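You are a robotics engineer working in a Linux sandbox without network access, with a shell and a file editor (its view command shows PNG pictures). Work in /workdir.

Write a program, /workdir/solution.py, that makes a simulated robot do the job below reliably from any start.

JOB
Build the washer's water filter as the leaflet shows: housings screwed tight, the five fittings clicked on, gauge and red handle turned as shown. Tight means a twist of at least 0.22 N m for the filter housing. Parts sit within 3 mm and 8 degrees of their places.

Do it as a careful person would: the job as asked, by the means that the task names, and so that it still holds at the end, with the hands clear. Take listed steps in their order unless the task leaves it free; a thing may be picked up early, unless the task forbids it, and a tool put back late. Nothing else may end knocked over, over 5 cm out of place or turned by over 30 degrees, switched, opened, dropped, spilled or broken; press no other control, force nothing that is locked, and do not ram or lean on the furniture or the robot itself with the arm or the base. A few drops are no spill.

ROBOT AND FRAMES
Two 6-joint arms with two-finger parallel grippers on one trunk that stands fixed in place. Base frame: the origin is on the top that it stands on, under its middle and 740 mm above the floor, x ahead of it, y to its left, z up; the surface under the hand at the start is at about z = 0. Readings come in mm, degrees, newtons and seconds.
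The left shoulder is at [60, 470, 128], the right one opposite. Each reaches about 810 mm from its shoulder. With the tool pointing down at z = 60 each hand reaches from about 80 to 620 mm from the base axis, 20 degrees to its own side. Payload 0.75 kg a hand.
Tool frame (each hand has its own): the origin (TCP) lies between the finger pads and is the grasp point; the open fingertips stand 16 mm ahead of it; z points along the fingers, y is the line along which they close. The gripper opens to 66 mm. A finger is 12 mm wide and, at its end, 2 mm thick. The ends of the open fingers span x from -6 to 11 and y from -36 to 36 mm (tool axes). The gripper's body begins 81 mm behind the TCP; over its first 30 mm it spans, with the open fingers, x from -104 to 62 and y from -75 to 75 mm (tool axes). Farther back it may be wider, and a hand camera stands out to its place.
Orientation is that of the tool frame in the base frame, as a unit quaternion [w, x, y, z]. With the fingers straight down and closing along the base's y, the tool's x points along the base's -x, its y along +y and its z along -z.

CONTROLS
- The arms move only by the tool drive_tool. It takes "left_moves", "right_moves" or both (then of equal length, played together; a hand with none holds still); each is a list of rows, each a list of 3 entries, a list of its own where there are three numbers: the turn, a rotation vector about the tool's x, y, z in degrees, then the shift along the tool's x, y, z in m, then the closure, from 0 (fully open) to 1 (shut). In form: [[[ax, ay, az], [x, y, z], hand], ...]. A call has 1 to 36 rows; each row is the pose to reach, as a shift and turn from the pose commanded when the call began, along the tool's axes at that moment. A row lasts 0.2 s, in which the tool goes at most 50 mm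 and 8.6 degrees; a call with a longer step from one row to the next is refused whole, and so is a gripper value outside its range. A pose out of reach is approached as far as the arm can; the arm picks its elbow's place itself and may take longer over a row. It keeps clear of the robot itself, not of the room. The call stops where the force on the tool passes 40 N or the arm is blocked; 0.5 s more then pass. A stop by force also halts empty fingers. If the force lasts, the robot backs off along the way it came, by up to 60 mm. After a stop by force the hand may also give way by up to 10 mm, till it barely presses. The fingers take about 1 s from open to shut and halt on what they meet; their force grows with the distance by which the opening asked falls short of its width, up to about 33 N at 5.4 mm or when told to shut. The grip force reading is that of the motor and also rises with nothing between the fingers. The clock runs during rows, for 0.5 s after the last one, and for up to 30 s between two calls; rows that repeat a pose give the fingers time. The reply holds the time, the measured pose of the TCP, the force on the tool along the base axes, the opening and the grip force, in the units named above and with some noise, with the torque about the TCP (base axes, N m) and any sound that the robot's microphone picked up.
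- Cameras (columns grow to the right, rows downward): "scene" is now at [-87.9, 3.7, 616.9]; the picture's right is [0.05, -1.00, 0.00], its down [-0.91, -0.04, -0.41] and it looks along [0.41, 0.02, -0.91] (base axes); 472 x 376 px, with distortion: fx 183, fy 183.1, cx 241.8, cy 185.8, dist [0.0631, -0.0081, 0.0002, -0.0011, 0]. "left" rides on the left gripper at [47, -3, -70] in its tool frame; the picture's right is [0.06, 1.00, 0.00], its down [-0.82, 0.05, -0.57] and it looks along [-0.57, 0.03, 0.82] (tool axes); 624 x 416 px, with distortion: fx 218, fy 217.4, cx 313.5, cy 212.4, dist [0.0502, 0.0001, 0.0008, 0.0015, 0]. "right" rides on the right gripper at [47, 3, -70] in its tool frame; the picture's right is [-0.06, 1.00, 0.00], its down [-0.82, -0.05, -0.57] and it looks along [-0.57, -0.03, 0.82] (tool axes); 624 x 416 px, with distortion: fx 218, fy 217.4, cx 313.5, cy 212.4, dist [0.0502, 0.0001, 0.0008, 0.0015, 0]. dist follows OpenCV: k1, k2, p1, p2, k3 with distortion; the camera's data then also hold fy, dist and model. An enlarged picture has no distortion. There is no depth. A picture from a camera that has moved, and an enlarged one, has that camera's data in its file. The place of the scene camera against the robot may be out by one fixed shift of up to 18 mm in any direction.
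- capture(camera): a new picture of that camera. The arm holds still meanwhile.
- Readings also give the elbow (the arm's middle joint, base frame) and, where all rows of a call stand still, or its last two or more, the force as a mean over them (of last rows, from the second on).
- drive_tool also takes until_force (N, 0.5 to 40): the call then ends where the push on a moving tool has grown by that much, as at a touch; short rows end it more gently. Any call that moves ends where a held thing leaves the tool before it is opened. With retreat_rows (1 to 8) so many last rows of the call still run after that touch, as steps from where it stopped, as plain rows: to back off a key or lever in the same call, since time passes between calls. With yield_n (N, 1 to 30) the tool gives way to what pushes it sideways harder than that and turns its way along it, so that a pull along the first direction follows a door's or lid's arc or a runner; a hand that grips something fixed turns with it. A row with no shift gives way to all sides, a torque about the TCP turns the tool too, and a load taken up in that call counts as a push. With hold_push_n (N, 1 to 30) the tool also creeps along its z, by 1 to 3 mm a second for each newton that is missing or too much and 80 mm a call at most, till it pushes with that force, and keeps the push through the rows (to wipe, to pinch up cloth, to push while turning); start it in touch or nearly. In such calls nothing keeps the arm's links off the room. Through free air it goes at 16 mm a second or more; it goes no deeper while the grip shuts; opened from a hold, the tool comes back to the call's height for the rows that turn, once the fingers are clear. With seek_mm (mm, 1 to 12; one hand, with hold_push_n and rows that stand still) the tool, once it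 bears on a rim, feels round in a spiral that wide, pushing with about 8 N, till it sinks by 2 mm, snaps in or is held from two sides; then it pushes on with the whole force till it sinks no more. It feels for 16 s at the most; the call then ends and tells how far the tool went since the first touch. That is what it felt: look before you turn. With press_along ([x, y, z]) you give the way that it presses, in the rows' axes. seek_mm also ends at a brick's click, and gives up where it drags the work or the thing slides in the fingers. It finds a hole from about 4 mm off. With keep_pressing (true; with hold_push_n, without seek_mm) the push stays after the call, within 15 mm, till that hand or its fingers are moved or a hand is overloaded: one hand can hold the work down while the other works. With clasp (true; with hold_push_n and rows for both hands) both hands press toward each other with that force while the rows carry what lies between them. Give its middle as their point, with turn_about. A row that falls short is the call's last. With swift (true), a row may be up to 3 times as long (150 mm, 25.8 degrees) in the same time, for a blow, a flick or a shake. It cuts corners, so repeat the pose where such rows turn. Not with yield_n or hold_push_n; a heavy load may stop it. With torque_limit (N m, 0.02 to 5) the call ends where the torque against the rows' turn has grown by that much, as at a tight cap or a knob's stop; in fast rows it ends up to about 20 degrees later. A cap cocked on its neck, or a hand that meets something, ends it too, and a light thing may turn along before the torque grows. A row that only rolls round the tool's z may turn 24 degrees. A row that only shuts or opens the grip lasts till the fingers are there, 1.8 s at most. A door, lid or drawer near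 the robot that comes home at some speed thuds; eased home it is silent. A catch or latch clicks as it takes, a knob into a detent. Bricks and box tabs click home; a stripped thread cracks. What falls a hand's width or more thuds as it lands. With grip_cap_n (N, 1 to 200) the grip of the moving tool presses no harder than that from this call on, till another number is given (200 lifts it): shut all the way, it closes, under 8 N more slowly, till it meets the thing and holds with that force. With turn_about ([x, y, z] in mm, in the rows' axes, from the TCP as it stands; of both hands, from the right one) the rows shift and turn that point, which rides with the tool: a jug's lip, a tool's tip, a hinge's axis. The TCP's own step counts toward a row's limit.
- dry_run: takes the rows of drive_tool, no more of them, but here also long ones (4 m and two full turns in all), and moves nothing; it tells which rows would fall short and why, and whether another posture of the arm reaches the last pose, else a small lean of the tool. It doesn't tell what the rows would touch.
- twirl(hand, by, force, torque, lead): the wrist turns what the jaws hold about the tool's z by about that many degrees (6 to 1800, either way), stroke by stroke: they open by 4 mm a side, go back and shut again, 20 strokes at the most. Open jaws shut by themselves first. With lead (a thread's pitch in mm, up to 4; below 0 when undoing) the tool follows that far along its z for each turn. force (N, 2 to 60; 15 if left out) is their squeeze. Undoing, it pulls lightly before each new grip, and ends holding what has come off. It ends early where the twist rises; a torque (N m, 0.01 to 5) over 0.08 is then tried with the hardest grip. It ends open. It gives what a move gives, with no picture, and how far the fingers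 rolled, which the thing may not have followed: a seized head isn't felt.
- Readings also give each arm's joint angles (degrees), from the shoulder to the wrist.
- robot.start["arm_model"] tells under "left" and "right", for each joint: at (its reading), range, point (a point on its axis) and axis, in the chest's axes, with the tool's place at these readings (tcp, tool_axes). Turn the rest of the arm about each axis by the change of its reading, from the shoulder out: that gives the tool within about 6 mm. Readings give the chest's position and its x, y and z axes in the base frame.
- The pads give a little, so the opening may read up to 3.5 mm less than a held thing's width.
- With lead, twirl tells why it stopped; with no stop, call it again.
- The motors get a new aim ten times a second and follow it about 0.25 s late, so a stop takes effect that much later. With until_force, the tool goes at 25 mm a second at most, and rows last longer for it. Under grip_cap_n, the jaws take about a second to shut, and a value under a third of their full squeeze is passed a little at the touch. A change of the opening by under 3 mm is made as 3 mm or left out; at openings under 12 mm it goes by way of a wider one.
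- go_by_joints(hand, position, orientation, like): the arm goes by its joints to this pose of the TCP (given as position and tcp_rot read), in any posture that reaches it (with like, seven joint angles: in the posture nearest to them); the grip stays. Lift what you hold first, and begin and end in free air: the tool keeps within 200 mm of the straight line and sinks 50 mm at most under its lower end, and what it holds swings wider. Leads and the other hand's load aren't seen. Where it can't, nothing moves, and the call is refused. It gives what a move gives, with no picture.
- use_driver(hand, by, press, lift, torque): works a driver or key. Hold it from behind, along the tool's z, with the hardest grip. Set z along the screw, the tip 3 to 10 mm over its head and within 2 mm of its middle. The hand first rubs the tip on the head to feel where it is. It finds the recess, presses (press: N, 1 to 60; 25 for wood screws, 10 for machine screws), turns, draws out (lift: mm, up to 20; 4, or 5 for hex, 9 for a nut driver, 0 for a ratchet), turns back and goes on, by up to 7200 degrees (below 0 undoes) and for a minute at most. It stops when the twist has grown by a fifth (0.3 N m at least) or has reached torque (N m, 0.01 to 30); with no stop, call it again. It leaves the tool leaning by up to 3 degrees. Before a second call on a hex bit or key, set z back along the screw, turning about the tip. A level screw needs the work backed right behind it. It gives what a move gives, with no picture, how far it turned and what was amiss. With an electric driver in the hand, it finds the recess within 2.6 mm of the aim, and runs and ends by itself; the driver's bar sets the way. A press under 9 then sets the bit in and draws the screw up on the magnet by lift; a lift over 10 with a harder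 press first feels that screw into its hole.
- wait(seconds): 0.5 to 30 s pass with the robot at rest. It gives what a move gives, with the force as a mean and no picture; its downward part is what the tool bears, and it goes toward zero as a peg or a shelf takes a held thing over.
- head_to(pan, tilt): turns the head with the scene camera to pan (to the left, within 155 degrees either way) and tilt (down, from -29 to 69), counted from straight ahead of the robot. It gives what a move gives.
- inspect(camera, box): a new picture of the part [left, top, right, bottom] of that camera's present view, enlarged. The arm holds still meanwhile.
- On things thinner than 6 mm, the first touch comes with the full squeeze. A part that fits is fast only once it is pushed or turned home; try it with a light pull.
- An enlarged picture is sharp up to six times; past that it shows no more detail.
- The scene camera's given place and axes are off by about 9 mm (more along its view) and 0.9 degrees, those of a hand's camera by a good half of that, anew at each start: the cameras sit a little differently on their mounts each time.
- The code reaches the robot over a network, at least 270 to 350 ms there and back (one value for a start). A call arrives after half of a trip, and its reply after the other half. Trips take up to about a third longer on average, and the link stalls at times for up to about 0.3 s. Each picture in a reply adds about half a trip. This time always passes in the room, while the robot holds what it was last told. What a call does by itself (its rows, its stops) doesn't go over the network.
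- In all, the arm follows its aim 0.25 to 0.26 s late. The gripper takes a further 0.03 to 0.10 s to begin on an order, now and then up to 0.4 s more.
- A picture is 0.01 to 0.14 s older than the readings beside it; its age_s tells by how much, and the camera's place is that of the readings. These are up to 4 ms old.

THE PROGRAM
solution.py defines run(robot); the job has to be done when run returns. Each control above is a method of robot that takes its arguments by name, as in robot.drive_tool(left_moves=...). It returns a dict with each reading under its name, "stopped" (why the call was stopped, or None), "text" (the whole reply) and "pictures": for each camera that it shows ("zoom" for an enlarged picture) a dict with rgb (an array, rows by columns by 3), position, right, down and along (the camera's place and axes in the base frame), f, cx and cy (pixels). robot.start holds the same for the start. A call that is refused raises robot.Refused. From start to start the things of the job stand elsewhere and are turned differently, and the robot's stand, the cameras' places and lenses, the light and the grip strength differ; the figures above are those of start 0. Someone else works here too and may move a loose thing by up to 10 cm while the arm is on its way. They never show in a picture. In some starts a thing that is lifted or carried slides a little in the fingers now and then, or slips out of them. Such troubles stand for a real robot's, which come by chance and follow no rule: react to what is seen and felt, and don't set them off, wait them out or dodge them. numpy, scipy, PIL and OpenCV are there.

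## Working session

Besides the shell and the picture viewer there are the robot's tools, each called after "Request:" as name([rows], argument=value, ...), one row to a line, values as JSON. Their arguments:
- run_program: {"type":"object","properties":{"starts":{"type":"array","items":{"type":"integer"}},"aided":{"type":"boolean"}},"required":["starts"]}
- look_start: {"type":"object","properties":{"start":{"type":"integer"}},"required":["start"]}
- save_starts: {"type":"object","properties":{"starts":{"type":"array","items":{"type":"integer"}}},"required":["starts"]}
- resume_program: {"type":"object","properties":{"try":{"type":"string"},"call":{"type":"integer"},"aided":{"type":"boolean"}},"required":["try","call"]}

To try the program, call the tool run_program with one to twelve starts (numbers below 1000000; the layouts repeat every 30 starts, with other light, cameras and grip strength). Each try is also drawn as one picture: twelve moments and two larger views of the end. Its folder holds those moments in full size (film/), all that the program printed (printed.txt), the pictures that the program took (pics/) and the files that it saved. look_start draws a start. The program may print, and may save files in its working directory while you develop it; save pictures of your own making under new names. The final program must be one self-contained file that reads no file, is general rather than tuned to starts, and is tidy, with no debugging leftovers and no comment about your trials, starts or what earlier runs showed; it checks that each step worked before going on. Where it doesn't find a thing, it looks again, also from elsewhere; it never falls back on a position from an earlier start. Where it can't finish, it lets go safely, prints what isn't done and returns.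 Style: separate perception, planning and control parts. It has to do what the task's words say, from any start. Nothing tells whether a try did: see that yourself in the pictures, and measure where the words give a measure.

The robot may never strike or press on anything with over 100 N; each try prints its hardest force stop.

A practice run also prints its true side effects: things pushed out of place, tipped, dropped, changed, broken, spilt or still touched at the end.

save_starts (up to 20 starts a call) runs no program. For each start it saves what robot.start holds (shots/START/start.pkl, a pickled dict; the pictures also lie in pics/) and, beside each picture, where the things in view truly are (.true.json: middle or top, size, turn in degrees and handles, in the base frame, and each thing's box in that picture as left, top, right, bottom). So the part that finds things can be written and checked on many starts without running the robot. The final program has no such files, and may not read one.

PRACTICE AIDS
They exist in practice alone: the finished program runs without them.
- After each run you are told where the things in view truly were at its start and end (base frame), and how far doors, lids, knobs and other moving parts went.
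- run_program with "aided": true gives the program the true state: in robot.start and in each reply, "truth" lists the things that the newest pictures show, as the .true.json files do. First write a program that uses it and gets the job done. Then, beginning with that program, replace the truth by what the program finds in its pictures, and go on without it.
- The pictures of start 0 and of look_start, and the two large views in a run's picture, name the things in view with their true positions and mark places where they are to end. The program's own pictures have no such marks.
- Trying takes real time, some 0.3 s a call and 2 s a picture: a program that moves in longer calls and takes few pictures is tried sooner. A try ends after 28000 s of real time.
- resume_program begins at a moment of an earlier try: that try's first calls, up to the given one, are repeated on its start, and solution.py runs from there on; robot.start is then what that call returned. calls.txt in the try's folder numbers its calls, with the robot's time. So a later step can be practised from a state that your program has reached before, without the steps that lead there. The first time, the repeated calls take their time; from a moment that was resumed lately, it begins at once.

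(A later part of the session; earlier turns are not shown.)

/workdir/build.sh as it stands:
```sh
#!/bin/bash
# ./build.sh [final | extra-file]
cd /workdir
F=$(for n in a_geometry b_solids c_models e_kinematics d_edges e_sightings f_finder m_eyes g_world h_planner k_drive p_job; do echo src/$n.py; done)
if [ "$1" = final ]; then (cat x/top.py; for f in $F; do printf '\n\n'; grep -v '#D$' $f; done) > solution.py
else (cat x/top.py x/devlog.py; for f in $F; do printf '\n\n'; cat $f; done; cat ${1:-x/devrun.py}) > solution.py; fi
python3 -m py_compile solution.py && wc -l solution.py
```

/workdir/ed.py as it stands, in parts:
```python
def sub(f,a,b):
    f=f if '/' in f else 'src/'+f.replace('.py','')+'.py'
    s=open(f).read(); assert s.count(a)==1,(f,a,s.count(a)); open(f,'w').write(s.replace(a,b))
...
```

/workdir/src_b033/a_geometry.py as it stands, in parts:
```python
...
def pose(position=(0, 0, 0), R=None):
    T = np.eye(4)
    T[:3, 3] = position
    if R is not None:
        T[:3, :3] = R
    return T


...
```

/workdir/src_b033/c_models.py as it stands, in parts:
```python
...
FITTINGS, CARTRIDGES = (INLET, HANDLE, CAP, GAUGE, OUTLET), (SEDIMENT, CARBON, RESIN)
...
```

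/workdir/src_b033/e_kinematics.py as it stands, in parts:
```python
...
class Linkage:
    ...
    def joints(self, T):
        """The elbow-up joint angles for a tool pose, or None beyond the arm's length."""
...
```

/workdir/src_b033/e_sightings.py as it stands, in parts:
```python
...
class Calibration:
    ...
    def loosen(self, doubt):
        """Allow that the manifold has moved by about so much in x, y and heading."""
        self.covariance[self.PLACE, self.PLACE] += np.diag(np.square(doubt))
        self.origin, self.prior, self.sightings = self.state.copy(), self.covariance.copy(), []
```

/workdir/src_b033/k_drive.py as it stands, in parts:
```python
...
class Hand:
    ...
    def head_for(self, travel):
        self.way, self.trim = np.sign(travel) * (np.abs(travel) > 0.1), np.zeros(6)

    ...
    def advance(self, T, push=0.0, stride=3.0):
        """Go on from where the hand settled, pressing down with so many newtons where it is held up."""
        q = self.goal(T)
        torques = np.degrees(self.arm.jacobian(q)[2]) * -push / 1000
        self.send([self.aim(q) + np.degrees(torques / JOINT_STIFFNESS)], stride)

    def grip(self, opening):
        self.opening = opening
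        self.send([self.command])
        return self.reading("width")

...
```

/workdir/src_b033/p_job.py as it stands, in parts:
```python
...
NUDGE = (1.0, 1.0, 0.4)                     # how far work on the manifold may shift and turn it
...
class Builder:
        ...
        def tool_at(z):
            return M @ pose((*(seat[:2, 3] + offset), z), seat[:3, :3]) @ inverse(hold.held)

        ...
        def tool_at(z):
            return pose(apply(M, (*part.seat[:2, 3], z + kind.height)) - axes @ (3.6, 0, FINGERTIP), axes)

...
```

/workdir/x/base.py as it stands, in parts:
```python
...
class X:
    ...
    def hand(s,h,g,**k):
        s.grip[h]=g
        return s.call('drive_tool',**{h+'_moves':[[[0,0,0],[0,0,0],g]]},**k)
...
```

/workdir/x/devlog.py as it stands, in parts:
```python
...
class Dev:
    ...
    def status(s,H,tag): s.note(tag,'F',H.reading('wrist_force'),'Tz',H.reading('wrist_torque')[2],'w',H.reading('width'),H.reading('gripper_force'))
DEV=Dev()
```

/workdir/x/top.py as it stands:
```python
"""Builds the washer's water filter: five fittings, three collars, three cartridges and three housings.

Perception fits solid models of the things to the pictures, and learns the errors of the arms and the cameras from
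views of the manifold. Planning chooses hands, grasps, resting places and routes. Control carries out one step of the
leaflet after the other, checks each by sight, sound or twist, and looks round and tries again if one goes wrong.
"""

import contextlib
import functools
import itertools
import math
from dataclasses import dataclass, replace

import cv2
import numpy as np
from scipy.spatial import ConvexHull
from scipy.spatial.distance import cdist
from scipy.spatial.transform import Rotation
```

```bash
cd /workdir && cat src/p_job.py
```

```text
# ======================================================================================
# Control: taking, putting down and mounting the parts
# ======================================================================================

TIGHT_TWIST, ROLL_FRICTION = 0.36, 0.07     # N m, as the motors tell them
NUDGE = (1.0, 1.0, 0.4)                     # how far work on the manifold may shift and turn it


@dataclass
class Hold:
    """A part in a hand, with its pose in the tool's frame."""
    hand: Hand
    part: Part
    grasp: Grasp
    held: np.ndarray

    def pose(self):
        return self.hand.pose() @ self.held

    def body(self):
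        return self.part.kind.solids, self.pose()

    def slipped(self):
        return self.hand.reading("width") < min(self.grasp.width / 2, 8)

    def actual_grasp(self):
        return replace(self.grasp, tool=inverse(self.held))


class Builder:
    def __init__(self, robot):
        self.link = Link(robot)
        self.calibration = Calibration(robot.start)
        self.world = World(self.calibration, self.reaches)
        self.hands = {name: Hand(self.link, self.calibration, name) for name in HANDS}
        self.eyes = Eyes(self.link, self.world, self.hands)
        self.hold = None
        DEV.attach(self)  #D

    # ---------------------------------------------------------------- getting about

    def room(self, hand):
        other = next(other for other in self.hands.values() if other is not hand)
        bodies = self.world.things() + self.world.fixtures() + arm_bodies(other.arm, other.joints(), OPEN_WIDTH)
        return Room(hand.arm, bodies)

    def travel(self, hand, T):
        load = apply(self.hold.held, self.hold.part.kind.skin) if self.hold else None
        opening = max(hand.opening, hand.reading("width"))
        hand.follow(self.room(hand).route(hand.joints(), hand.goal(T), opening, load))

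    def rest_pose(self, hand):
        side = np.sign(hand.arm.shoulder[1])
        return pose((230, side * 520, 300), tool_axes(side * 15))

    def park(self, *hands):
        for hand in hands:
            if np.linalg.norm((hand.pose() - self.rest_pose(hand))[:3, 3]) > 40:
                self.travel(hand, self.rest_pose(hand))

    def use(self, name):
        self.park(*[hand for hand in self.hands.values() if hand.name != name])
        return self.hands[name]

    def reaches(self, name, T):
        return (self.hands[name] if self.hold else self.use(name)).reaches(T)

    # ---------------------------------------------------------------- getting to know the table

    def viewpoint(self, hand, spot, back, turn, tilt, height):
        """A pose that looks at a spot from the hand's own side, moved towards the shoulder till it is free."""
        room, home = self.room(hand), unit((hand.arm.shoulder - spot) * [1, 1, 0])
        axes = tool_axes(heading(-home) + np.sign(hand.arm.shoulder[1]) * turn, tilt)
        for further, higher in itertools.product(range(0, 200, 20), (0, 40)):
            T = pose(spot + home * (back + further) + UP * (height + higher), axes)
            q = hand.arm.joints(T)
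            if hand.arm.slack(q) > 8 and min(room.gaps(q, OPEN_WIDTH)) > 25:
                return T

    def calibrate(self, hand):
        """Look at the manifold from six sides, which shows the arm's errors."""
        looks = ((110, 0, 0, 190), (110, -80, 0, 150), (60, 80, 0, 150),
                 (40, 0, 25, 150), (120, 30, -25, 170), (170, -30, 15, 150))
        for look in looks:
            T = self.viewpoint(hand, self.world.manifold()[:3, 3], *look)
            if T is not None:
                self.travel(hand, T)
                view = self.eyes.view(hand.name)
                self.eyes.sight_fingers(hand.name, view)
                self.eyes.sight_manifold(hand.name, view)
        self.calibration.refit()
        self.park(hand)

    def prepare(self):
        eyes = self.eyes
        for hand in self.hands.values():
            hand.resync()
            hand.follow([hand.goal(self.rest_pose(hand))])
        for pan, tilt in ((0, 61), (15, 69), (-15, 50)):
            self.link.call("head_to", pan=pan, tilt=tilt)
            table = eyes.table_view()
            if eyes.find_manifold("scene", table, 4.0):
                break
        else:
            raise Trouble("the manifold is not to be seen")
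        eyes.find_furniture(table, 4.0)
        eyes.survey(table, 3.0)
        for hand in self.hands.values():
            self.calibrate(hand)
        for part in self.world.parts:
            part.pose = None
        eyes.sight_manifold("scene", table)
        eyes.find_furniture(table, 1.0)
        eyes.survey(table)
        DEV.note("state", self.calibration.state)  #D
        for kind in SEARCH_ORDER:
            self.hunt(kind, everywhere=True)

    def resurvey(self):
        self.park(*self.hands.values())
        table = self.eyes.table_view()
        self.calibration.loosen((2, 2, 1))
        self.eyes.sight_manifold("scene", table)
        self.eyes.survey(table)

    def hunt(self, kind, everywhere=False):
        """Search for a missing part with the hand cameras from all sides, first where it was lost."""
        missing, spots = len(self.world.missing(kind)), [self.world.lost_at[kind]] if kind in self.world.lost_at else []
        if everywhere:
            spots.append(self.world.manifold()[:3, 3])
            spots += [np.array([x, side * y, 0]) for side in (-1, 1) for x, y in ((450, 130), (420, 420), (60, 180))]
        for spot, (turn, leaning) in itertools.product(spots, ((0, False), (110, False), (-110, False), (30, True))):
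            if len(self.world.missing(kind)) < max(missing, 1):
                return
            hand = self.use("left" if spot[1] > 0 else "right")
            T = self.viewpoint(hand, spot, 0, turn, 0, 200)
            if T is not None:
                hand.opening = OPEN_WIDTH
                self.travel(hand, T)
                self.eyes.find_parts(hand.name, self.eyes.view(hand.name), leaning=leaning)

    # ---------------------------------------------------------------- taking and putting down

    def take(self, move):
        """Pick a part up; gives False if it has to be planned anew because the part has moved."""
        hand, part, grasp, kind = self.use(move.hand), move.part, move.grasp, move.part.kind
        away, distance = approach(kind, part.pose, grasp)

        def above(height):
            return shifted(part.pose @ grasp.tool, away * height)

        hand.opening = grasp.opening()
        self.travel(hand, above(distance))
        if not self.eyes.sight_part(hand.name, part):
            return False
        hand.line(above(distance - 15))
        hand.line(above(14))
        if not self.eyes.sight_part(hand.name, part, closely=True):
            hand.line(shifted(hand.pose(), away * (distance - 14)))
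            return False
        self.pick(hand, part, grasp)
        return True

    def pick(self, hand, part, grasp):
        """From just above a part, close in on it, grip it and lift it."""
        away, distance = approach(part.kind, part.pose, grasp)
        T = part.pose @ grasp.tool
        hand.settle(shifted(T, 7 * away), T, 1.5)
        free = hand.reading("wrist_force")[2]
        hand.advance(T)
        if hand.reading("wrist_force")[2] > free + 6:       # a fingertip bears on something
            hand.line(shifted(hand.pose(), 1.5 * UP))
        width = hand.grip(0.0)
        DEV.status(hand, "  gripped")  #D
        if not max(grasp.width - 4.5, 1.5) < width < grasp.width + 3:
            raise Trouble(f"the fingers closed to {width} mm on the {part.kind.name}")
        held = inverse(hand.pose()) @ part.pose
        held[1, 3] -= apply(held, apply(grasp.tool, PAD))[1]
        self.hold, part.pose, part.turned = Hold(hand, part, grasp, held), None, 0.0
        hand.line(shifted(hand.pose(), away * distance))
        self.check_hold()

    def check_hold(self, view=None):
        hold = self.hold
        hand, kind = hold.hand, hold.part.kind
        if hold.slipped():
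            raise Trouble(f"the {kind.name} has slipped out of the fingers")
        hold.held = self.eyes.sight_held(hand.name, view or self.eyes.view(hand.name), kind, hold.held)

    def let_go(self, opening, away, distance):
        hand, self.hold = self.hold.hand, None
        hand.withdraw(opening, away * distance)

    def put_down(self, postures, at, aside=None):
        hold = self.hold
        hand, part = hold.hand, hold.part
        planner = Planner(self.world, part, at)
        wishes = [(grasp, posture, where) for where in (aside, hand.arm.shoulder) for posture in postures
                  for grasp in (hold.actual_grasp(), hold.grasp)]
        rests = (planner.put_down(hand.name, *wish)[1] for wish in wishes)
        rest = next((T for T in rests if T is not None), None)
        if rest is None:
            raise Trouble(f"there is no room to put the {part.kind.name} down")
        away, distance = approach(part.kind, rest, hold.grasp)

        def above(height):
            return shifted(rest @ inverse(hold.held), UP * height)

        DEV.note("  put down at", rest[:3, 3], posture_of(rest))  #D
        self.travel(hand, above(distance))
        hand.line(above(20))
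        self.check_hold()
        hand.settle(above(7), above(0), 2.5)
        for height in (0.5, -1.5, -3.5, -5.5, -7.5):
            hand.advance(above(height))
            DEV.status(hand, f"    lowered {height} {(hand.pose() - above(0))[:3, 3]}")  #D
            if (hand.pose() - above(height))[2, 3] > 2.0:
                break
        part.pose = shifted(rest, (hold.pose() - rest)[:3, 3] * [1, 1, 0])
        self.let_go(hold.grasp.opening(), away, distance)
        self.eyes.sight_part(hand.name, part)

    # ---------------------------------------------------------------- mounting

    def press_down(self, hand, part, tool_at, height_now, end, entry, most):
        """Go down to the end, a fitting till it snaps, with no more force than it takes and with little before
        the entry is passed, steering against any drift. Gives the height reached."""
        heard, push, drift, height = len(self.link.sounds), 0.0, np.zeros(3), height_now()
        end -= 3.0 if part.kind in FITTINGS else 0.5
        for _ in range(40):
            try:
                hand.advance(shifted(tool_at(max(height - 3.5, end - 0.5)), -drift), push)
            except Halted:
                if height > entry - 2.5:
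                    raise
            before, height = height, min(height, height_now())
            DEV.status(hand, f"    push {push} height {height:.1f} off {(hand.pose() - tool_at(height))[:2, 3]}")  #D
            if "snap" in " ".join(self.link.sounds[heard:]):
                part.snapped = True
                return end
            entered, stuck, force = height < entry - 2.5, before - height < 1.0, hand.reading("wrist_force")
            off = (hand.pose() - tool_at(height))[:3, 3] * [1, 1, 0]
            drift = np.clip(drift + 0.7 * entered * (off - np.clip(off, -0.7, 0.7)), -4, 4)
            push += 4.0 * stuck
            strained = force[2] > min(most + 8, 36) or self.hold and np.linalg.norm(force) > 34
            at_end = height < end + 2 * (part.kind in CARTRIDGES and stuck and push > 16)
            if at_end or push > (most if entered else 5.0) or strained and stuck or not hand.in_step:
                break
        return height

    def line_up(self, seat, height, offset=(0, 0)):
        """Bring the held part over its seat by sight; gives the tool's pose at any height, and the present height."""
        hold = self.hold
        hand, kind = hold.hand, hold.part.kind

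        def tool_at(z):
            return M @ pose((*(seat[:2, 3] + offset), z), seat[:3, :3]) @ inverse(hold.held)

        for _ in range(4):
            view = self.eyes.view(hand.name)
            M = self.eyes.sight_manifold(hand.name, view, [hold.body()])
            if M is None:
                raise Trouble("the manifold is not where it was")
            self.check_hold(view)
            miss = difference(hold.pose(), tool_at(height) @ hold.held)
            DEV.note("    miss", miss)  #D
            if np.linalg.norm(miss[:2]) > 25 or angle_between(hold.held[:3, 2], inverse(hold.grasp.tool)[:3, 2]) > 20:
                raise Trouble(f"the {kind.name} can't be lined up with its seat")
            if np.linalg.norm(miss[:2]) < 2.5 and miss[2] < 9 and np.linalg.norm(miss[3:]) < 2.5:
                break
            hand.line(tool_at(height + 5))
        hand.settle(tool_at(height), tool_at(height - 15))
        return tool_at, lambda: (inverse(M) @ hold.pose())[2, 3]

    def mount(self, at):
        """Set the held part on its seat and push it as far as the grip allows."""
        hold = self.hold
        hand, part, kind = hold.hand, hold.part, hold.part.kind
        cost, seat = Planner(self.world, part, at).seating(hand.name, hold.grasp)
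        if cost == np.inf:
            raise Trouble(f"the hand can't reach the seat of the {kind.name}")
        over = self.world.manifold() @ shifted(seat, UP * (kind.entry - kind.home + (14 if kind is HOUSING else 22)))
        self.travel(hand, over @ inverse(hold.held))
        entry, end, most = kind.entry, kind.home, 24.0
        if kind is COLLAR:
            entry, end, most = CUP_TOP + 1, CUP_TOP - 2.5, 4.0
        if kind is HOUSING:
            tool_at, _ = self.line_up(seat, entry + 6)
            hand.line(tool_at(CUP_TOP + 10))
            entry, end, most = CUP_TOP, THREAD_TOP, 5.0
        for offset in ((0, 0), (0, 0), (1, 0), (-1, 0), (0, 1), (0, -1)):
            tool_at, height_now = self.line_up(seat, entry + 4, offset)
            part.felt = self.press_down(hand, part, tool_at, height_now, end, entry, most)
            if part.felt < entry - 2.5:
                break
            hand.line(tool_at(entry + 9))
        else:
            raise Trouble(f"the {kind.name} does not go onto its seat")
        part.seat = seat
        self.calibration.loosen(NUDGE)
        self.let_go(14.0 if kind is COLLAR else hold.grasp.opening(), UP, 32)

    def press_home(self, hand, part, rise, most):
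        """Press on the top of a mounted part with the fingertips."""
        kind, M = part.kind, self.world.manifold()
        axes = tool_axes(heading(hand.pose()[:3, 1]) - 90)

        def tool_at(z):
            return pose(apply(M, (*part.seat[:2, 3], z + kind.height)) - axes @ (3.6, 0, FINGERTIP), axes)

        start = max(kind.entry - kind.height if kind is COLLAR else 0, kind.home + max(rise, 0)) + 5
        hand.line(tool_at(start + 12))
        hand.grip(kind.press)
        hand.settle(tool_at(start), tool_at(start - 15))
        self.calibration.loosen(NUDGE)
        part.felt = self.press_down(hand, part, tool_at, lambda: start + (hand.pose() - tool_at(start))[2, 3],
                                    kind.home, np.inf, most)
        hand.withdraw(kind.press, (tool_at(start + 18) - hand.pose())[:3, 3])
        hand.grip(OPEN_WIDTH)

    def level_collar(self, part, T):
        """Press a collar that hangs at T down by its high side; if that side lies on the rim, set it on anew."""
        at, uphill = tuple(part.seat[:2, 3]), unit(UP - T[2, 2] * T[:3, 2])
        hand = self.hover(part, (heading(uphill) + 90, heading(uphill) - 90))
        wall = apply(T, UP * COLLAR.height / 2) + 25 * uphill
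        if wall[2] < CUP_TOP + 2:
            return self.press_home(hand, part, T[2, 3] - COLLAR.home, 12.0)
        across = hand.pose()[:3, 1]
        grasp = grasp_at(COLLAR, heading(across) - 90, side=-np.sign(across @ uphill))
        part.seat, part.pose = None, pose(wall - 25 * unit(uphill * [1, 1, 0]) - UP * COLLAR.height / 2)
        hand.opening = 13.0
        hand.line(shifted(part.pose @ grasp.tool, UP * 18))
        self.pick(hand, part, grasp)
        self.mount(at)

    def hover(self, part, yaws=SPINS):
        """Bring the best hand above a mounted part, with one of these headings."""
        planner = Planner(self.world, part, tuple(part.seat[:2, 3]))
        name = min(HANDS, key=lambda name: planner.access(name, yaws)[0])
        cost, T = planner.access(name, yaws)
        if cost == np.inf:
            raise Trouble(f"neither hand gets above the {part.kind.name}")
        hand = self.use(name)
        hand.opening = OPEN_WIDTH
        self.travel(hand, T)
        return hand

    def hand_above(self, part):
        spot = (self.world.manifold() @ part.seat)[:2, 3]
        near = [hand for hand in self.hands.values() if np.linalg.norm(hand.pose()[:2, 3] - spot) < 45]
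        return near[0] if near else self.hover(part)

    def finish(self, part):
        """See that a mounted part is home, and help it there."""
        kind, at = part.kind, tuple(part.seat[:2, 3])
        for attempt in range(5):
            hand = self.hand_above(part)
            offset = self.eyes.sight_seated(hand.name, part)
            if part.snapped:
                return
            if offset is None:
                self.world.lose(part, hand.pose()[:3, 3])
                raise Trouble(f"the {kind.name} is not on its seat")
            T = nudged(self.world.manifold() @ part.seat, offset)
            if kind is HOUSING:
                return self.screw(hand, part)
            down = offset[2] < 1.0 + 0.4 * attempt and part.felt < kind.home + 2.0 + 0.4 * attempt
            if kind is COLLAR and offset[2] < 3.0 or kind in CARTRIDGES and down:
                return
            if kind is COLLAR:
                self.level_collar(part, T)
            elif kind in HEADED and abs(offset[5]) > 6:
                part.pose, part.seat = T, None
                self.install(kind, at)
            else:
                self.press_home(hand, part, offset[2], min(36.0 + 16 * attempt, 68.0))
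        raise Trouble(f"the {kind.name} does not go home")

    # ---------------------------------------------------------------- screwing

    def screw(self, hand, part):
        """Turn a housing in strokes until it is tight, and see that it has gone down all the way."""
        for _ in range(14):
            tight = self.stroke(hand, part)
            self.calibration.loosen(NUDGE)
            if tight:
                offset = self.eyes.sight_seated(hand.name, part)
                if offset is None or offset[2] < 2.5:
                    return
                raise Trouble("the housing has jammed on its thread")
        raise Trouble("the housing does not get tight")

    def stroke(self, hand, part):
        """Grip the housing and roll the wrist as far as there is room, near the thread's end in small steps.
        Gives whether the twist has risen to that of a tight housing."""
        sense, M = hand.arm.sense, self.world.manifold()

        def tool_at(roll, rise=0.0):
            mouth = np.interp(part.turned, (0, THREAD_TURN), (THREAD_TOP, HOUSING.home))
            q = hand.arm.joints(pose(apply(M, (*part.seat[:2, 3], mouth + 79 + rise)), tool_axes(0)))
            return hand.arm.tool([*q[:5], sense * roll])

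        def is_free(roll):
            return min(room.gaps(hand.arm.joints(tool_at(roll)), OPEN_WIDTH)) > 3

        room = Room(hand.arm, self.world.things(without=part) + self.world.fixtures())
        roll, last = longest_run(range(-155, 156, 10), is_free)
        if last - roll < 40:
            raise Trouble("there is no room to turn the housing")
        hand.opening = OPEN_WIDTH
        self.travel(hand, tool_at(roll, 34))
        M = self.eyes.sight_manifold(hand.name, self.eyes.view(hand.name))
        if M is None:
            raise Trouble("the manifold is not where it was")
        hand.line(tool_at(roll, 8))
        hand.settle(tool_at(roll, 4), tool_at(roll, -4))
        hand.advance(tool_at(roll))
        if abs(hand.grip(0.0) - HOUSING.width) > 4:
            raise Trouble("the housing is not between the fingers")
        hand.way[5], twist = sense, 0.0
        while roll < last and twist < TIGHT_TWIST:
            remaining = THREAD_TURN - 10 - part.turned
            step = 1.0 if twist > 0.12 else float(np.clip(remaining, 2.0 if remaining > -50 else 4.0, 80.0))
            step = min(step, last - roll)
            roll, part.turned = roll + step, part.turned + step
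            hand.advance(tool_at(roll), 8.0)
            twist = hand.reading("wrist_torque")[2] - ROLL_FRICTION
            DEV.status(hand, f"    turned {part.turned} lag {roll - sense * hand.arm.joints(hand.pose())[5]:.1f} off {(hand.pose() - tool_at(roll))[:3, 3]}")  #D
        hand.withdraw(OPEN_WIDTH, UP * 34)
        return twist >= TIGHT_TWIST

    # ---------------------------------------------------------------- the job

    def clear_hand(self, hand, gently):
        """Leave whatever a hand was doing, with its fingers empty and clear."""
        hold = self.hold if self.hold and self.hold.hand is hand else None
        if hold and hold.slipped():
            self.world.lose(hold.part, hand.pose()[:3, 3])
            self.world.adopt(hold.part, hold.pose())
            hold = self.hold = None
        if hold and not gently:
            hand.touch_down()
            self.world.lose(hold.part, hand.pose()[:3, 3])
            hold = self.hold = None
        if not hold and hand.opening < hand.reading("width") - 1:
            hand.grip(min(OPEN_WIDTH, hand.reading("width") + 16))
        if not hand.in_step or hand.pose()[2, 3] < 200:
            hand.back_off(50)
        if hold:
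            self.put_down((UPRIGHT, LYING), None, hand.arm.shoulder)

    def recover(self):
        """Get both hands empty and out of the way, and look at the table afresh."""
        self.world.setbacks += [(hand.name, hand.pose()) for hand in self.hands.values()]
        for attempt in range(4):
            try:
                for hand in self.hands.values():
                    self.clear_hand(hand, gently=attempt < 2)
                self.resurvey()
                for kind in list(self.world.lost_at):
                    self.hunt(kind)
                return
            except Exception as trouble:
                print(f"While clearing the hands: {trouble}")
                DEV.note("TROUBLE in recover", trouble if isinstance(trouble, Trouble) else traceback.format_exc())  #D

    def install(self, kind, at):
        """Bring a loose part onto its seat, by as many moves as it takes."""
        for _ in range(12):
            if self.world.missing(kind) == self.world.loose(kind):
                self.hunt(kind, everywhere=True)
            for part in self.world.loose(kind):
                if part.pose is not None:
                    self.world.adopt(part, part.pose)
            if self.world.mounted(kind, at):
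                return self.world.mounted(kind, at)
            move = plan_move(self.world, kind, at)
            DEV.note(f" move {move.part.kind.name} {move.hand} lean {move.grasp.lean} cost {move.cost:.1f} -> {move.posture}")  #D
            if not self.take(move):
                continue
            if move.posture is None:
                self.mount(at)
                return move.part
            self.put_down([move.posture], at if move.aside is None else None, move.aside)
        raise Trouble(f"the {kind.name} does not get to its seat")

    def attempt(self, task, action):
        """Try an action up to four times, clearing up after each failure; gives whether it is done."""
        for _ in range(4):
            try:
                action()
                return True
            except Exception as trouble:
                print(f"{task}: {trouble}")
                DEV.note("TROUBLE", trouble if isinstance(trouble, Trouble) else traceback.format_exc())  #D
                self.recover()
        return False

    def complete(self, kind, at):
        DEV.note(f"== {kind.name} {at}")  #D
        return self.attempt(kind.name, lambda: self.finish(self.world.mounted(kind, at) or self.install(kind, at)))

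    def build(self):
        """Work through the leaflet, leaving open any cup that lacks a part; gives the steps not done."""
        if not self.attempt("looking round", self.prepare):
            return STEPS
        undone = []
        for stage in STAGES:
            blocked = [step for step in stage if any(step[1] == at for _, at in undone)]
            failed = [step for step in stage if step not in blocked and not self.complete(*step)]
            undone += blocked + [step for step in failed if not self.complete(*step)]
        self.attempt("clearing the hands", lambda: self.park(*self.hands.values()))
        return undone


def run(robot):
    undone = Builder(robot).build()
    print("Not done: " + ", ".join(kind.name for kind, _ in undone) if undone else "The water filter is built.")
```

```bash
cd /workdir && cat cartcheck.py && python3 cartcheck.py 033 && cat endcheck.py
```

```text
from rp import *
import glob
rows=[]
for d in sorted(glob.glob('runs/'+sys.argv[1]+'_*')):
    if not os.path.exists(d+'/log.pkl'): continue
    R=Run(d[5:]);last={}
    for n,c in enumerate(R.calls):
        tr=c[2].get('truth') if c[3] is not None else None
        if not tr: continue
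        hs=[t for t in tr if 'housing' in t['name'] and t['tilt']<3 and abs(t['centre'][2]-89)<1.5]
        for t in tr:
            if 'cartridge' in t['name']:
                for h in hs:
                    e=np.subtract(t['centre'],h['centre'])
                    if np.linalg.norm(e[:2])<8: last[t['name']]=(e[:2],t['centre'][2],t['tilt'],t['foot_top_z'])
    for k,v in last.items(): rows.append((np.linalg.norm([*v[0],v[1]-80.2]),d[5:],k,*v))
print(len(rows),np.percentile([r[0] for r in rows],[50,90,97,100]))
for r in sorted(rows,key=lambda r:-r[0])[:12]: print(*r)
36 [1.28 1.62 2.34 2.87]
2.870540018881463 033_start59 carbon cartridge [-1. -2.] 82.0 3 [34.0, 129.0]
2.3748684174075825 033_start52 sediment cartridge [-1. -2.] 81.0 4 [34.0, 128.0]
1.6248076809271905 033_start52 resin cartridge [-1. -1.] 81.0 2 [34.0, 127.0]
1.6248076809271905 033_start68 resin cartridge [-1. -1.] 81.0 1 [34.0, 127.0]
1.6248076809271905 033_start71 carbon cartridge [ 1. -1.] 81.0 0 [35.0, 127.0]
1.6248076809271905 033_start73 carbon cartridge [-1. -1.] 81.0 3 [34.0, 128.0]
1.4282856857085704 033_start65 resin cartridge [-1. -1.] 80.0 0 [34.0, 126.0]
1.4282856857085704 033_start66 sediment cartridge [ 1. -1.] 80.0 1 [34.0, 127.0]
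1.4282856857085704 033_start66 carbon cartridge [ 1. -1.] 80.0 0 [34.0, 126.0]
1.4282856857085704 033_start67 resin cartridge [-1. -1.] 80.0 1 [34.0, 126.0]
1.4282856857085704 033_start69 carbon cartridge [ 1. -1.] 80.0 0 [34.0, 126.0]
1.4282856857085704 033_start70 sediment cartridge [-1. -1.] 80.0 1 [34.0, 126.0]
from rp import *
import glob
HOME={'collar':38.5,'housing':89.2,'cartridge':80.2,'coupling':59.3,'handle':53,'cap':48,'gauge':55}
rows=[]
for d in sorted(glob.glob('runs/'+sys.argv[1]+'_*')):
    if not os.path.exists(d+'/log.pkl'): continue
    R=Run(d[5:]);last={};mani=None
    for n,c in enumerate(R.calls):
        tr=c[2].get('truth') if c[3] is not None else None
        if not tr: continue
        m=[t for t in tr if 'manifold' in t['name']]
        if not m: continue
        M=inverse(pose((*m[0]['centre'][:2],0),rot_z(m[0]['yaw'])))
        for t in tr:
            k=t['name'].split()[-1]
            if k not in HOME: continue
            p=apply(M,t['centre']);seats=[at for kind,at in STEPS if kind is KIND[t['name']]]
            at=min(seats,key=lambda a:np.linalg.norm(p[:2]-a))
            if np.linalg.norm(p[:2]-at)<8 and p[2]>30: last[k,at]=(p-(*at,HOME[k]),t['tilt'],n+1)
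    if len(last)<14: print(d,'only',len(last))
    for (k,at),(e,tilt,n) in last.items(): rows.append((k,np.linalg.norm(e),tilt,e,d[5:],at,n))
for k in HOME:
    r=[x for x in rows if x[0]==k];print(k,len(r),'dist',np.percentile([x[1] for x in r],[50,90,100]),'tilt',np.percentile([x[2] for x in r],[50,90,100]),'z',np.percentile([x[3][2] for x in r],[50,90,100]))
for x in sorted(rows,key=lambda x:-x[1])[:int(sys.argv[2])]: print(x[0],round(x[1],1),*x[2:])
```

```bash
cd /workdir && grep -n "== .*cartridge\|== housing\|== filter" runs/033_start59/log.txt; awk '/== carbon cartridge/,/== resin cartridge/' runs/033_start59/log.txt | cut -c1-200 | grep -v "drive_tool\|capture" | tail -50
```

```text
410:1285 == sediment cartridge (-88.0, 28.0)
445:1348 == carbon cartridge (0.0, 28.0)
485:1414 == resin cartridge (88.0, 28.0)
543:1481 == housing (-88.0, 28.0)
632:1635 == housing (0.0, 28.0)
722:1818 == housing (88.0, 28.0)
1348 == carbon cartridge (0.0, 28.0)
1371  move carbon cartridge right lean 0 cost 2.7 -> None
1373     part [(1938, 0.84, 0.9)] [-0.97  2.06  0.97  1.07  0.19  2.55] err [ 0.4 -1.  -0.4] tilt 0/0
1376     part [(2165, 0.82, 0.8)] [0.29 0.13 0.82 0.26 0.16 0.73] err [ 0.8 -1.1  0.4] tilt 0/0
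1377       settle [ 0.58 -0.03 -0.33] [ 0.17 -0.4   0.19 -0.01 -0.15  0.12]
1379   gripped F [0.0, -0.1, 11.7] Tz 0.0 w 34.1 32.3
1381     held 0.83 178 [-0.37  0.24 -0.29  0.11  0.41  0.  ] g [ 1.34  0.6  79.76]
1383     manifold right 0.99 96 px 2 [ 0.04  0.23  0.13  0.17 -0.02  0.08]
1383     held 0.77 161 [ 0.07  0.16  0.06  0.12 -0.04 -0.  ] g [ 1.16  0.62 79.71]
1383     miss [ 1.38  1.17 15.69 -0.07 -0.02 -0.12]
1385     manifold right 0.98 97 px 2 [-0.09  0.03  0.42  0.1   0.   -0.01]
1385     held 0.76 155 [ 0.03 -0.01 -0.09 -0.04 -0.   -0.  ] g [ 1.16  0.59 79.79]
1385     miss [-0.4   2.07  7.33 -0.03 -0.05  0.3 ]
1386       settle [-1.37  0.61 -1.31] [-0.15 -0.07 -0.15 -0.11  0.19  0.08]
1387       settle [-0.77  0.83 -0.48] [-0.21 -0.26  0.29  0.16 -0.26 -0.54]
1388       settle [ 1.14 -0.71 -0.82] [ 0.27  0.03 -0.2  -0.2   0.2   0.41]
1389       settle [ 1.34 -0.18 -0.78] [ 0.11 -0.14  0.06  0.14  0.01 -0.22]
1390       settle [0.93 0.6  0.79] [ 0.12 -0.29  0.58 -0.08 -0.49  0.23]
1391     push 0.0 height 70.7 off [0.43 0.71] F [1.9, 2.3, 4.0] Tz 0.03 w 34.1 32.8
1392     push 0.0 height 67.1 off [-0.06  0.03] F [1.0, 2.7, 3.4] Tz -0.01 w 34.1 33.2
1393     push 0.0 height 64.4 off [-0.36  0.05] F [1.7, 2.4, 3.2] Tz -0.01 w 34.1 32.9
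1394     push 0.0 height 62.0 off [-0.07  0.27] F [2.5, 3.9, 3.6] Tz 0.02 w 34.1 32.8
1395     push 0.0 height 59.7 off [-0.28  0.19] F [3.1, 3.6, 3.9] Tz -0.01 w 34.1 33.1
1396     push 0.0 height 58.6 off [-0.38  0.1 ] F [1.0, 3.1, 4.6] Tz 0.03 w 34.1 33.0
1397     push 0.0 height 57.0 off [-0.27  0.  ] F [1.2, 0.0, 3.0] Tz 0.04 w 34.1 32.9
1398     push 0.0 height 54.7 off [-0.47 -0.18] F [1.8, 3.4, 3.7] Tz 0.01 w 34.1 33.3
1399     push 0.0 height 51.9 off [-0.58  0.03] F [2.5, 1.1, 3.6] Tz 0.0 w 34.1 33.3
1400     push 0.0 height 49.5 off [-0.59  0.15] F [2.2, 4.4, 10.8] Tz 0.0 w 34.1 33.2
1401     push 0.0 height 49.4 off [-0.49  0.46] F [2.1, 6.6, 15.2] Tz 0.04 w 34.1 32.6
1402     push 4.0 height 49.1 off [-0.2   0.66] F [3.2, 6.3, 16.5] Tz 0.11 w 34.1 32.4
1403     push 8.0 height 46.8 off [-0.3   0.29] F [3.5, 8.3, 17.3] Tz 0.0 w 34.1 33.3
1404     push 8.0 height 46.3 off [-0.6  -0.02] F [2.1, 7.3, 17.1] Tz 0.01 w 34.1 33.0
1405     push 12.0 height 45.1 off [-0.7  -0.19] F [1.9, 1.3, 15.4] Tz 0.01 w 34.1 32.8
1406     push 12.0 height 44.4 off [-0.79 -0.39] F [3.3, 6.6, 18.0] Tz -0.03 w 34.1 33.1
1407     push 16.0 height 41.4 off [-1.28 -1.26] F [2.1, 7.7, 22.1] Tz 0.05 w 34.1 33.0
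1408     push 16.0 height 40.7 off [-1.38 -1.76] F [0.4, 2.7, 21.0] Tz -0.03 w 34.1 32.9
1409     push 20.0 height 35.9 off [-1.47 -1.93] F [0.0, 0.8, 19.8] Tz 0.04 w 33.8 33.1
1410     push 20.0 height 34.2 off [-1.47 -1.83] F [-0.2, 2.7, 23.3] Tz 0.02 w 33.8 32.8
1414     manifold right 0.9 159 px 5 [-0.02  0.18 -0.03  0.06  0.06  0.05]
1414     seated 0.73 68 [-0.05 -0.59  0.95  2.03 -1.84 -0.  ] -0.08 TRUE xy [-1.5  1.1] z [34.0, 129.0] yaw -6 tilt 3 mani [256.0, -66.0] 93.0
1414 == resin cartridge (88.0, 28.0)
```

```bash
cd /workdir && awk '/== sediment cartridge/,/== carbon cartridge/' runs/033_start52/log.txt | cut -c1-200 | grep -v "drive_tool\|capture" | tail -40; cat src/c_models.py
```

```text
 813 == sediment cartridge (-88.0, 28.0)
 813  move sediment cartridge right lean 0 cost 2.6 -> None
 817     part [(1851, 0.82, 0.67)] [ 0.81  1.71  1.26  0.01 -0.51 -0.19] err [-6.2 -0.6  0.2] tilt 0/0
 820     part [(2141, 0.82, 0.58)] [ 0.73 -0.06  0.13 -0.04 -0.31 -0.26] err [-5.7 -0.7  0.3] tilt 0/0
 821       settle [ 0.24 -0.47 -0.38] [ 0.04 -0.21  0.19  0.07 -0.23  0.11]
 823   gripped F [-2.0, -1.2, 4.4] Tz 0.0 w 33.7 32.8
 825     held 0.71 173 [-0.77  0.16  0.65  0.23  0.23  0.  ] g [ 4.12  0.32 79.68]
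 827     manifold right 0.86 108 px 2 [ 0.09  0.68  0.45  0.03 -0.01  0.11]
 827     held 0.69 142 [-0.61 -0.01 -0.06 -0.02  0.4  -0.  ] g [ 4.73  0.31 79.74]
 827     miss [-1.1  -2.05 17.41  0.02  0.34 -0.07]
 829     manifold right 0.86 107 px 2 [ 0.23  0.33  0.49  0.01 -0.08  0.11]
 829     held 0.7 138 [-0.19  0.   -0.16  0.02  0.16  0.  ] g [ 4.92  0.31 79.9 ]
 829     miss [-1.74 -0.52  4.75 -0.    0.6  -0.43]
 830       settle [ 0.42 -1.44 -0.58] [ 0.28  0.21 -0.35 -0.17  0.19  0.52]
 831       settle [-0.05  0.23 -0.56] [ 0.05 -0.14  0.04 -0.13 -0.02  0.29]
 832     push 0.0 height 67.4 off [0.2  0.42] F [1.4, 2.2, 5.0] Tz -0.03 w 33.7 33.4
 833     push 0.0 height 64.0 off [-0.18 -0.18] F [0.7, 1.1, 4.7] Tz -0.02 w 33.7 32.2
 834     push 0.0 height 61.6 off [-0.13  0.28] F [2.1, 2.1, 5.9] Tz -0.03 w 33.7 32.6
 835     push 0.0 height 59.1 off [-0.2   0.47] F [1.2, 2.1, 5.7] Tz -0.02 w 33.7 32.9
 836     push 0.0 height 57.1 off [-0.38  0.27] F [1.5, 1.8, 5.3] Tz 0.0 w 33.7 33.3
 837     push 0.0 height 54.3 off [-0.45  0.16] F [1.0, 1.6, 5.2] Tz 0.02 w 33.7 33.5
 838     push 0.0 height 51.9 off [-0.43  0.06] F [1.3, 2.2, 5.6] Tz -0.01 w 33.7 32.0
 839     push 0.0 height 50.3 off [-0.7   0.54] F [1.4, 0.4, 11.9] Tz -0.05 w 33.7 33.2
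 840     push 0.0 height 50.1 off [-0.37  1.01] F [1.9, 3.0, 14.4] Tz -0.05 w 33.7 33.0
 841     push 4.0 height 48.8 off [-0.06  1.03] F [1.8, 4.2, 13.6] Tz 0.02 w 33.7 32.9
 842     push 4.0 height 47.5 off [-0.25  0.63] F [2.0, 5.2, 15.5] Tz 0.01 w 33.7 32.9
 843     push 4.0 height 46.7 off [-0.54  0.63] F [2.2, 4.7, 15.5] Tz -0.03 w 33.7 33.2
 844     push 8.0 height 45.4 off [-0.63  0.54] F [0.7, 1.9, 13.9] Tz 0.07 w 33.7 33.4
 845     push 8.0 height 44.5 off [-0.85 -0.26] F [2.7, 4.2, 16.5] Tz 0.09 w 33.5 33.1
 846     push 12.0 height 41.5 off [-1.75 -1.63] F [2.1, 4.7, 18.1] Tz 0.02 w 33.5 32.9
 847     push 12.0 height 38.1 off [-2.13 -1.94] F [1.9, 2.6, 18.2] Tz -0.02 w 33.5 33.4
 848     push 12.0 height 35.1 off [-1.99 -1.75] F [-0.1, 2.1, 19.3] Tz -0.01 w 33.5 32.5
 849     push 12.0 height 34.0 off [-1.79 -1.45] F [-2.0, -2.2, 19.7] Tz -0.04 w 33.5 33.0
 853     manifold right 0.86 211 px 5 [ 0.26  0.02  0.23 -0.07  0.    0.03]
 853     seated 0.61 53 [-0.4   0.81 -0.94 -0.03 -2.33  0.  ] -0.03 TRUE xy [-1.   1.1] z [34.0, 128.0] yaw 94 tilt 4 mani [244.0, -104.0] 78.0
 853 == carbon cartridge (0.0, 28.0)
# ======================================================================================
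# Models of the things (z runs from a part's mouth to its top) and of the robot
# ======================================================================================

TABLE, WHITE, GREY, DARK = (160, 148, 112), (185, 185, 165), (104, 104, 96), (42, 40, 34)
BLUE, NAVY, CLEAR, GREEN = (41, 74, 126), (42, 66, 98), (88, 93, 82), (42, 84, 43)
ORANGE, RED, RUBBER = (178, 93, 30), (141, 43, 33), (97, 52, 36)
YELLOW, BRASS, BLACK = (113, 96, 43), (115, 82, 20), (34, 34, 30)

PLATE_TOP, DISC_TOP, PEG_TOP, CUP_TOP, PIN_TOP = 34.0, 38.5, 50.7, 55.7, 68.0
PEGS = [(x, -36.0) for x in (-138.0, -66.0, 0.0, 66.0, 138.0)]
CUPS = [(x, 28.0) for x in (-88.0, 0.0, 88.0)]
THREAD_TOP, THREAD_TURN = 50.5, 1080.0
OPEN_WIDTH, FINGERTIP = 66.0, 16.0


def shade(colour, share):
    return tuple(share * c for c in colour)


def manifold_solids():
    solids = [box((-164.6, 164.6), (-63.7, 63.7), (0.0, PLATE_TOP - 2), (122, 116, 92), WHITE, weight=0.3)]
    for at, floor in zip(CUPS, ((95, 85, 40), (30, 30, 27), (28, 55, 28))):
        solids += [Tube(22.0, PLATE_TOP - 2, CUP_TOP, shade(WHITE, 0.9), WHITE, 18.4, (75, 72, 58), at),
                   Tube(18.4, PLATE_TOP, PLATE_TOP + 1, floor, at=at, weight=0),
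                   Tube(6.1, PLATE_TOP, PIN_TOP - 2, (97, 97, 87), (130, 130, 122), at=at)]
    for at, disc in zip(PEGS, (BLUE, RED, BLACK, (125, 125, 118), ORANGE)):
        solids += [Tube(10.95, PLATE_TOP, DISC_TOP, disc, shade(disc, 1.15), at=at),
                   Tube(5.9, DISC_TOP, PEG_TOP, BRASS, shade(BRASS, 1.25), at=at)]
    return solids


def coupling_solids(colour):
    return [Tube(12.5, 0, 20.4, colour, colour, 6.2, shade(colour, 0.35)), Tube(10.5, 20.4, 22.3, colour),
            Tube(7.85, 22.3, 39.6, GREY), Tube(6.0, 39.6, 41.8, GREY, GREY, 4.2, BLACK), Tube(8.6, 31.5, 33.6, BLACK)]


def handle_solids():
    half = [(21.8, 18.0), (23.6, 19.8), (23.6, 28.2), (21.8, 30.0)]
    profile = half + [(-x, z) for x, z in reversed(half)]
    return [Tube(11.8, 0, 20, RED, shade(RED, 0.8), 6.6, shade(RED, 0.35)),
            Prism(*[[(x, y, z) for x, z in profile] for y in (-4.0, 4.0)], RED)]


def cartridge_solids(colour):
    return [Tube(17.5, 0, 4, shade(WHITE, 0.5), WHITE, 6.6, BLACK), Tube(17.4, 4, 88, colour, BLACK),
            Tube(17.5, 88, 92, shade(WHITE, 0.75), WHITE, 6.6, BLACK)]


@dataclass(frozen=True, eq=False)
class Kind:
    """A sort of thing: how it looks, how it is gripped from above and how it goes home."""
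    name: str
    solids: list
    keys: list              # the colours by which it is looked for
    radius: float
    height: float
    grip: float = 0.0       # the TCP's height over the mouth
    width: float = 0.0      # between the fingers
    entry: float = 0.0      # the mouth's height where it first meets its seat
    home: float = 0.0       # the mouth's height when it is home
    press: float = 0.0      # the opening with which the fingertips press on its top

    def skin(self):
        return skin(self.solids, 7)

    def middle(self, T):
        return T[:3, 3] + T[:3, 2] * self.height / 2

    def lowest(self, T):
        return apply(T, self.skin)[:, 2].min()


def coupling(name, colour):
    return Kind(name + " coupling", coupling_solids(colour), [colour], 12.5, 41.8,
                grip=21.0, width=25.0, entry=PEG_TOP, home=DISC_TOP, press=8.0)


def cartridge(name, colour):
    return Kind(name + " cartridge", cartridge_solids(colour), [colour], 17.5, 92.0,
                grip=80.0, width=35.0, entry=PIN_TOP, home=PLATE_TOP + 1, press=22.0)


MANIFOLD = Kind("manifold", manifold_solids(), [WHITE], 165.0, PIN_TOP)
LEAFLET = Kind("leaflet", [Prism(*[[(x, -96, 3), (x, 96, 0), (x, 50, 264)] for x in (-210, 210)], shade(WHITE, 0.9))],
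               [WHITE], 210.0, 262.0)
INLET, OUTLET = coupling("inlet", BLUE), coupling("outlet", ORANGE)
HANDLE = Kind("valve handle", handle_solids(), [RED], 12.0, 30.0, grip=23.0, width=24.0, entry=PEG_TOP, home=DISC_TOP)
CAP = Kind("bleed cap", [Tube(10.5, 0, 14, BLACK, shade(BLACK, 1.4), 6.2, shade(BLACK, 0.3)),
                         Tube(10.5, 14, 18.7, BLACK, shade(BLACK, 1.4))],
           [DARK], 10.5, 18.7, grip=20.0, width=21.0, entry=PEG_TOP, home=DISC_TOP)
GAUGE = Kind("pressure gauge", [Tube(12.3, 0, 19.2, shade(BRASS, 0.8), BRASS, 6.2, shade(BRASS, 0.3)),
                                Tube(20.5, 19.2, 34.2, (105, 98, 75), (125, 122, 105)),
                                Tube(18.9, 33.2, 34.3, shade(WHITE, 1.08))],
             [WHITE, BRASS], 20.5, 34.3, grip=34.0, width=41.0, entry=PEG_TOP, home=DISC_TOP)
COLLAR = Kind("collar", [Tube(27.0, 0, 8.7, shade(RUBBER, 0.6), RUBBER, 22.9, shade(RUBBER, 0.55))],
              [shade(RUBBER, 0.8)], 27.0, 8.7, grip=20.0, width=4.0, entry=CUP_TOP, home=PLATE_TOP, press=48.0)
SEDIMENT, CARBON, RESIN = cartridge("sediment", YELLOW), cartridge("carbon", BLACK), cartridge("resin", GREEN)
HOUSING = Kind("housing", [Tube(27.0, 0, 15.8, NAVY, NAVY, 23.7, shade(NAVY, 0.7)),
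                           Tube(26.0, 15.8, 70.1, CLEAR, bore=24.0),
                           Tube(27.0, 70.1, 89.3, NAVY), Tube(24.5, 89.3, 92.0, NAVY)],
               [NAVY], 27.0, 92.0, grip=86.0, width=54.0, entry=PLATE_TOP + 93, home=PLATE_TOP + 9)
FITTINGS, CARTRIDGES = (INLET, HANDLE, CAP, GAUGE, OUTLET), (SEDIMENT, CARBON, RESIN)
HEADED = (HANDLE, GAUGE)        # the parts that have to be turned as the leaflet shows


def finger_solids(opening):
    solids = []
    for side in (1, -1):
        ends = []
        for (x0, x1), (inner, outer), z in (((-1.4, 8.65), (0.0, 1.6), FINGERTIP), ((-25.2, 22.2), (6.5, 31.8), -52.0)):
            y0, y1 = side * (opening / 2 + inner), side * (opening / 2 + outer)
            ends.append([(x0, y0, z), (x1, y0, z), (x1, y1, z), (x0, y1, z)])
        solids.append(Prism(*ends, DARK))
    return solids


def gripper_solids(opening):
    """The fingers, their carriages, the rail, the hand camera and the bracket behind it."""
    inner, outer = opening / 2 + 6.5, opening / 2 + 32
    carriages = [box((-25, 22), ys, (-81, -52), DARK) for ys in ((inner, outer), (-outer, -inner))]
    rail = [box((x, x + 30), (-75, 75), (-111, -81), DARK) for x in (-30, 0)]
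    return finger_solids(opening) + carriages + rail + [box((40, 62), (-13, 13), (-90, -66), DARK),
                                                        box((-118, -60), (-23, 23), (-157, -100), DARK)]


def rod(start, end, radius):
    """A dark round bar between two points, as a body."""
    way = np.subtract(end, start)
    return [Tube(radius, 0, np.linalg.norm(way), DARK)], pose(start, turn_onto(UP, way + [1e-3, 0, 0]))


def stand_bodies(shoulders):
    """The camera's pole and the feet of the arms."""
    foot = [Tube(50, 0, 50, GREY), box((-36, 36), (-36, 36), (50, 64), DARK), Tube(35, 64, 130, DARK)]
    bodies = [(foot, np.eye(4)), rod((0, 0, 125), (-160, 0, 580), 27)]
    for x, y, z in shoulders:
        bodies += [rod((x, y, 0), (x, y, 22), 112), rod((x, y, 0), (x, y, z + 30), 75),
                   ([box((-220, -60), (-65, 65), (0, 80), DARK)], pose((x, y, 0)))]
    return bodies


def arm_bodies(arm, q, opening):
    elbow, wrist, T = arm.chain(q)
    return [rod(arm.shoulder, elbow, 65), rod(elbow, wrist, 55), rod(wrist, apply(T, (0, 0, -111)), 42),
            (gripper_solids(opening), T)]
```

```bash
cd /workdir && cat ed.py && python3 - <<'EOF'
from ed import *
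sub('k_drive','''    def grip(self, opening):
''','''    def centre(self, T, push):
        """Undo a sideways drift from T, all the while pressing down with so many newtons."""
        goal = self.goal(T)
        self.head_for(goal - self.joints())
        for _ in range(4):
            self.advance(T, push)
            DEV.status(self, f"    centred {(self.pose() - T)[:3, 3]}")  #D
            if np.linalg.norm((self.pose() - T)[:2, 3]) < 0.6:
                break
            self.trim += 0.5 * np.clip(goal - self.joints(), -1.5, 1.5)

    def grip(self, opening):
''')
sub('p_job','''        part.seat = seat
        self.calibration.loosen(NUDGE)
''','''        if kind in CARTRIDGES and hand.in_step:         # it would keep any lean that the push has given it
            hand.centre(tool_at(height_now()), 6.0)
        part.seat = seat
        self.calibration.loosen(NUDGE)
''')
EOF
./build.sh && python3 t13.py gauge 027_start59 2>&1 | tail -30
```

```text
def sub(f,a,b):
    f=f if '/' in f else 'src/'+f.replace('.py','')+'.py'
    s=open(f).read(); assert s.count(a)==1,(f,a,s.count(a)); open(f,'w').write(s.replace(a,b))
def cut(f,a,b,new):
    f=f if '/' in f else 'src/'+f.replace('.py','')+'.py'
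    s=open(f).read(); assert s.count(a)==1,(f,a,s.count(a)); i=s.index(a); j=s.index(b,i) if b else len(s); open(f,'w').write(s[:i]+new+s[j:])
2425 solution.py
start59 636 pressure gauge True | old [(1365, 0.79, 0.56)] err [ 1.6 -3.6  1.4] tilt 0/0 | new part [(1364, 0.79, 0.66)] err [ 1.6 -3.6  1.5] tilt 0/0
start59 639 pressure gauge True | old [(1323, 0.76, 0.56)] err [ 1.9 -3.3 -1.3] tilt 0/0 | new part [(1322, 0.76, 0.65)] err [ 1.9 -3.3 -1.2] tilt 0/0
start59 679 pressure gauge LOST | old [(-795, -0.48, 0.0)] err [ 243.6 -215.9    0.4] tilt 180/0 | new searched -919 -0.54 0.0 err [ 238.2 -238.3    0.2] tilt 180/0
start59 803 pressure gauge True | old [(621, 0.49, 0.48)] err [ 2.1 -4.1 -1.2] tilt 180/179 | new part [(621, 0.49, 0.58)] err [ 2.1 -4.1 -1.2] tilt 180/179
start59 806 pressure gauge True | old [(648, 0.51, 0.3)] err [ 2.4 -3.9 -0.8] tilt 180/179 | new part [(648, 0.51, 0.4)] err [ 2.4 -3.9 -0.8] tilt 180/179
start59 887 pressure gauge True | old [(-582, -0.3, 0.44)] err [ 1.  -2.4 -0.7] tilt 90/90 | new part [(660, 0.5, 0.54)] err [ 1.  -2.4 -0.7] tilt 90/90
start59 939 pressure gauge True | old [(-561, -0.28, 0.48)] err [ 1.1 -2.4 -0.5] tilt 90/90 | new part [(660, 0.5, 0.58)] err [ 1.1 -2.4 -0.4] tilt 90/90
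start59 1296 pressure gauge True | old [(-589, -0.3, 0.46)] err [ 0.8 -2.1 -0.8] tilt 90/90 | new part [(660, 0.5, 0.56)] err [ 0.8 -2.2 -0.9] tilt 90/90
start59 1351 pressure gauge True | old [(-624, -0.31, 0.47)] err [-0.2 -0.9 -0. ] tilt 90/89 | new part [(660, 0.5, 0.57)] err [-0.2 -0.9 -0. ] tilt 90/89
start59 1487 pressure gauge True | old [(315, 0.24, 0.37)] err [ 1.9 -3.3 -2.2] tilt 90/88 | new searched 314 0.24 0.47 err [ 1.9 -3.3 -2.2] tilt 90/88
start59 1602 pressure gauge True | old [(492, 0.36, 0.57)] err [ 1.  -2.3 -1.4] tilt 90/90 | new part [(492, 0.36, 0.68)] err [ 1.  -2.2 -1.4] tilt 90/90
start59 1605 pressure gauge True | old [(644, 0.45, 0.5)] err [ 1.5 -2.  -1.9] tilt 90/90 | new part [(644, 0.45, 0.61)] err [ 1.5 -2.  -1.9] tilt 90/90
```

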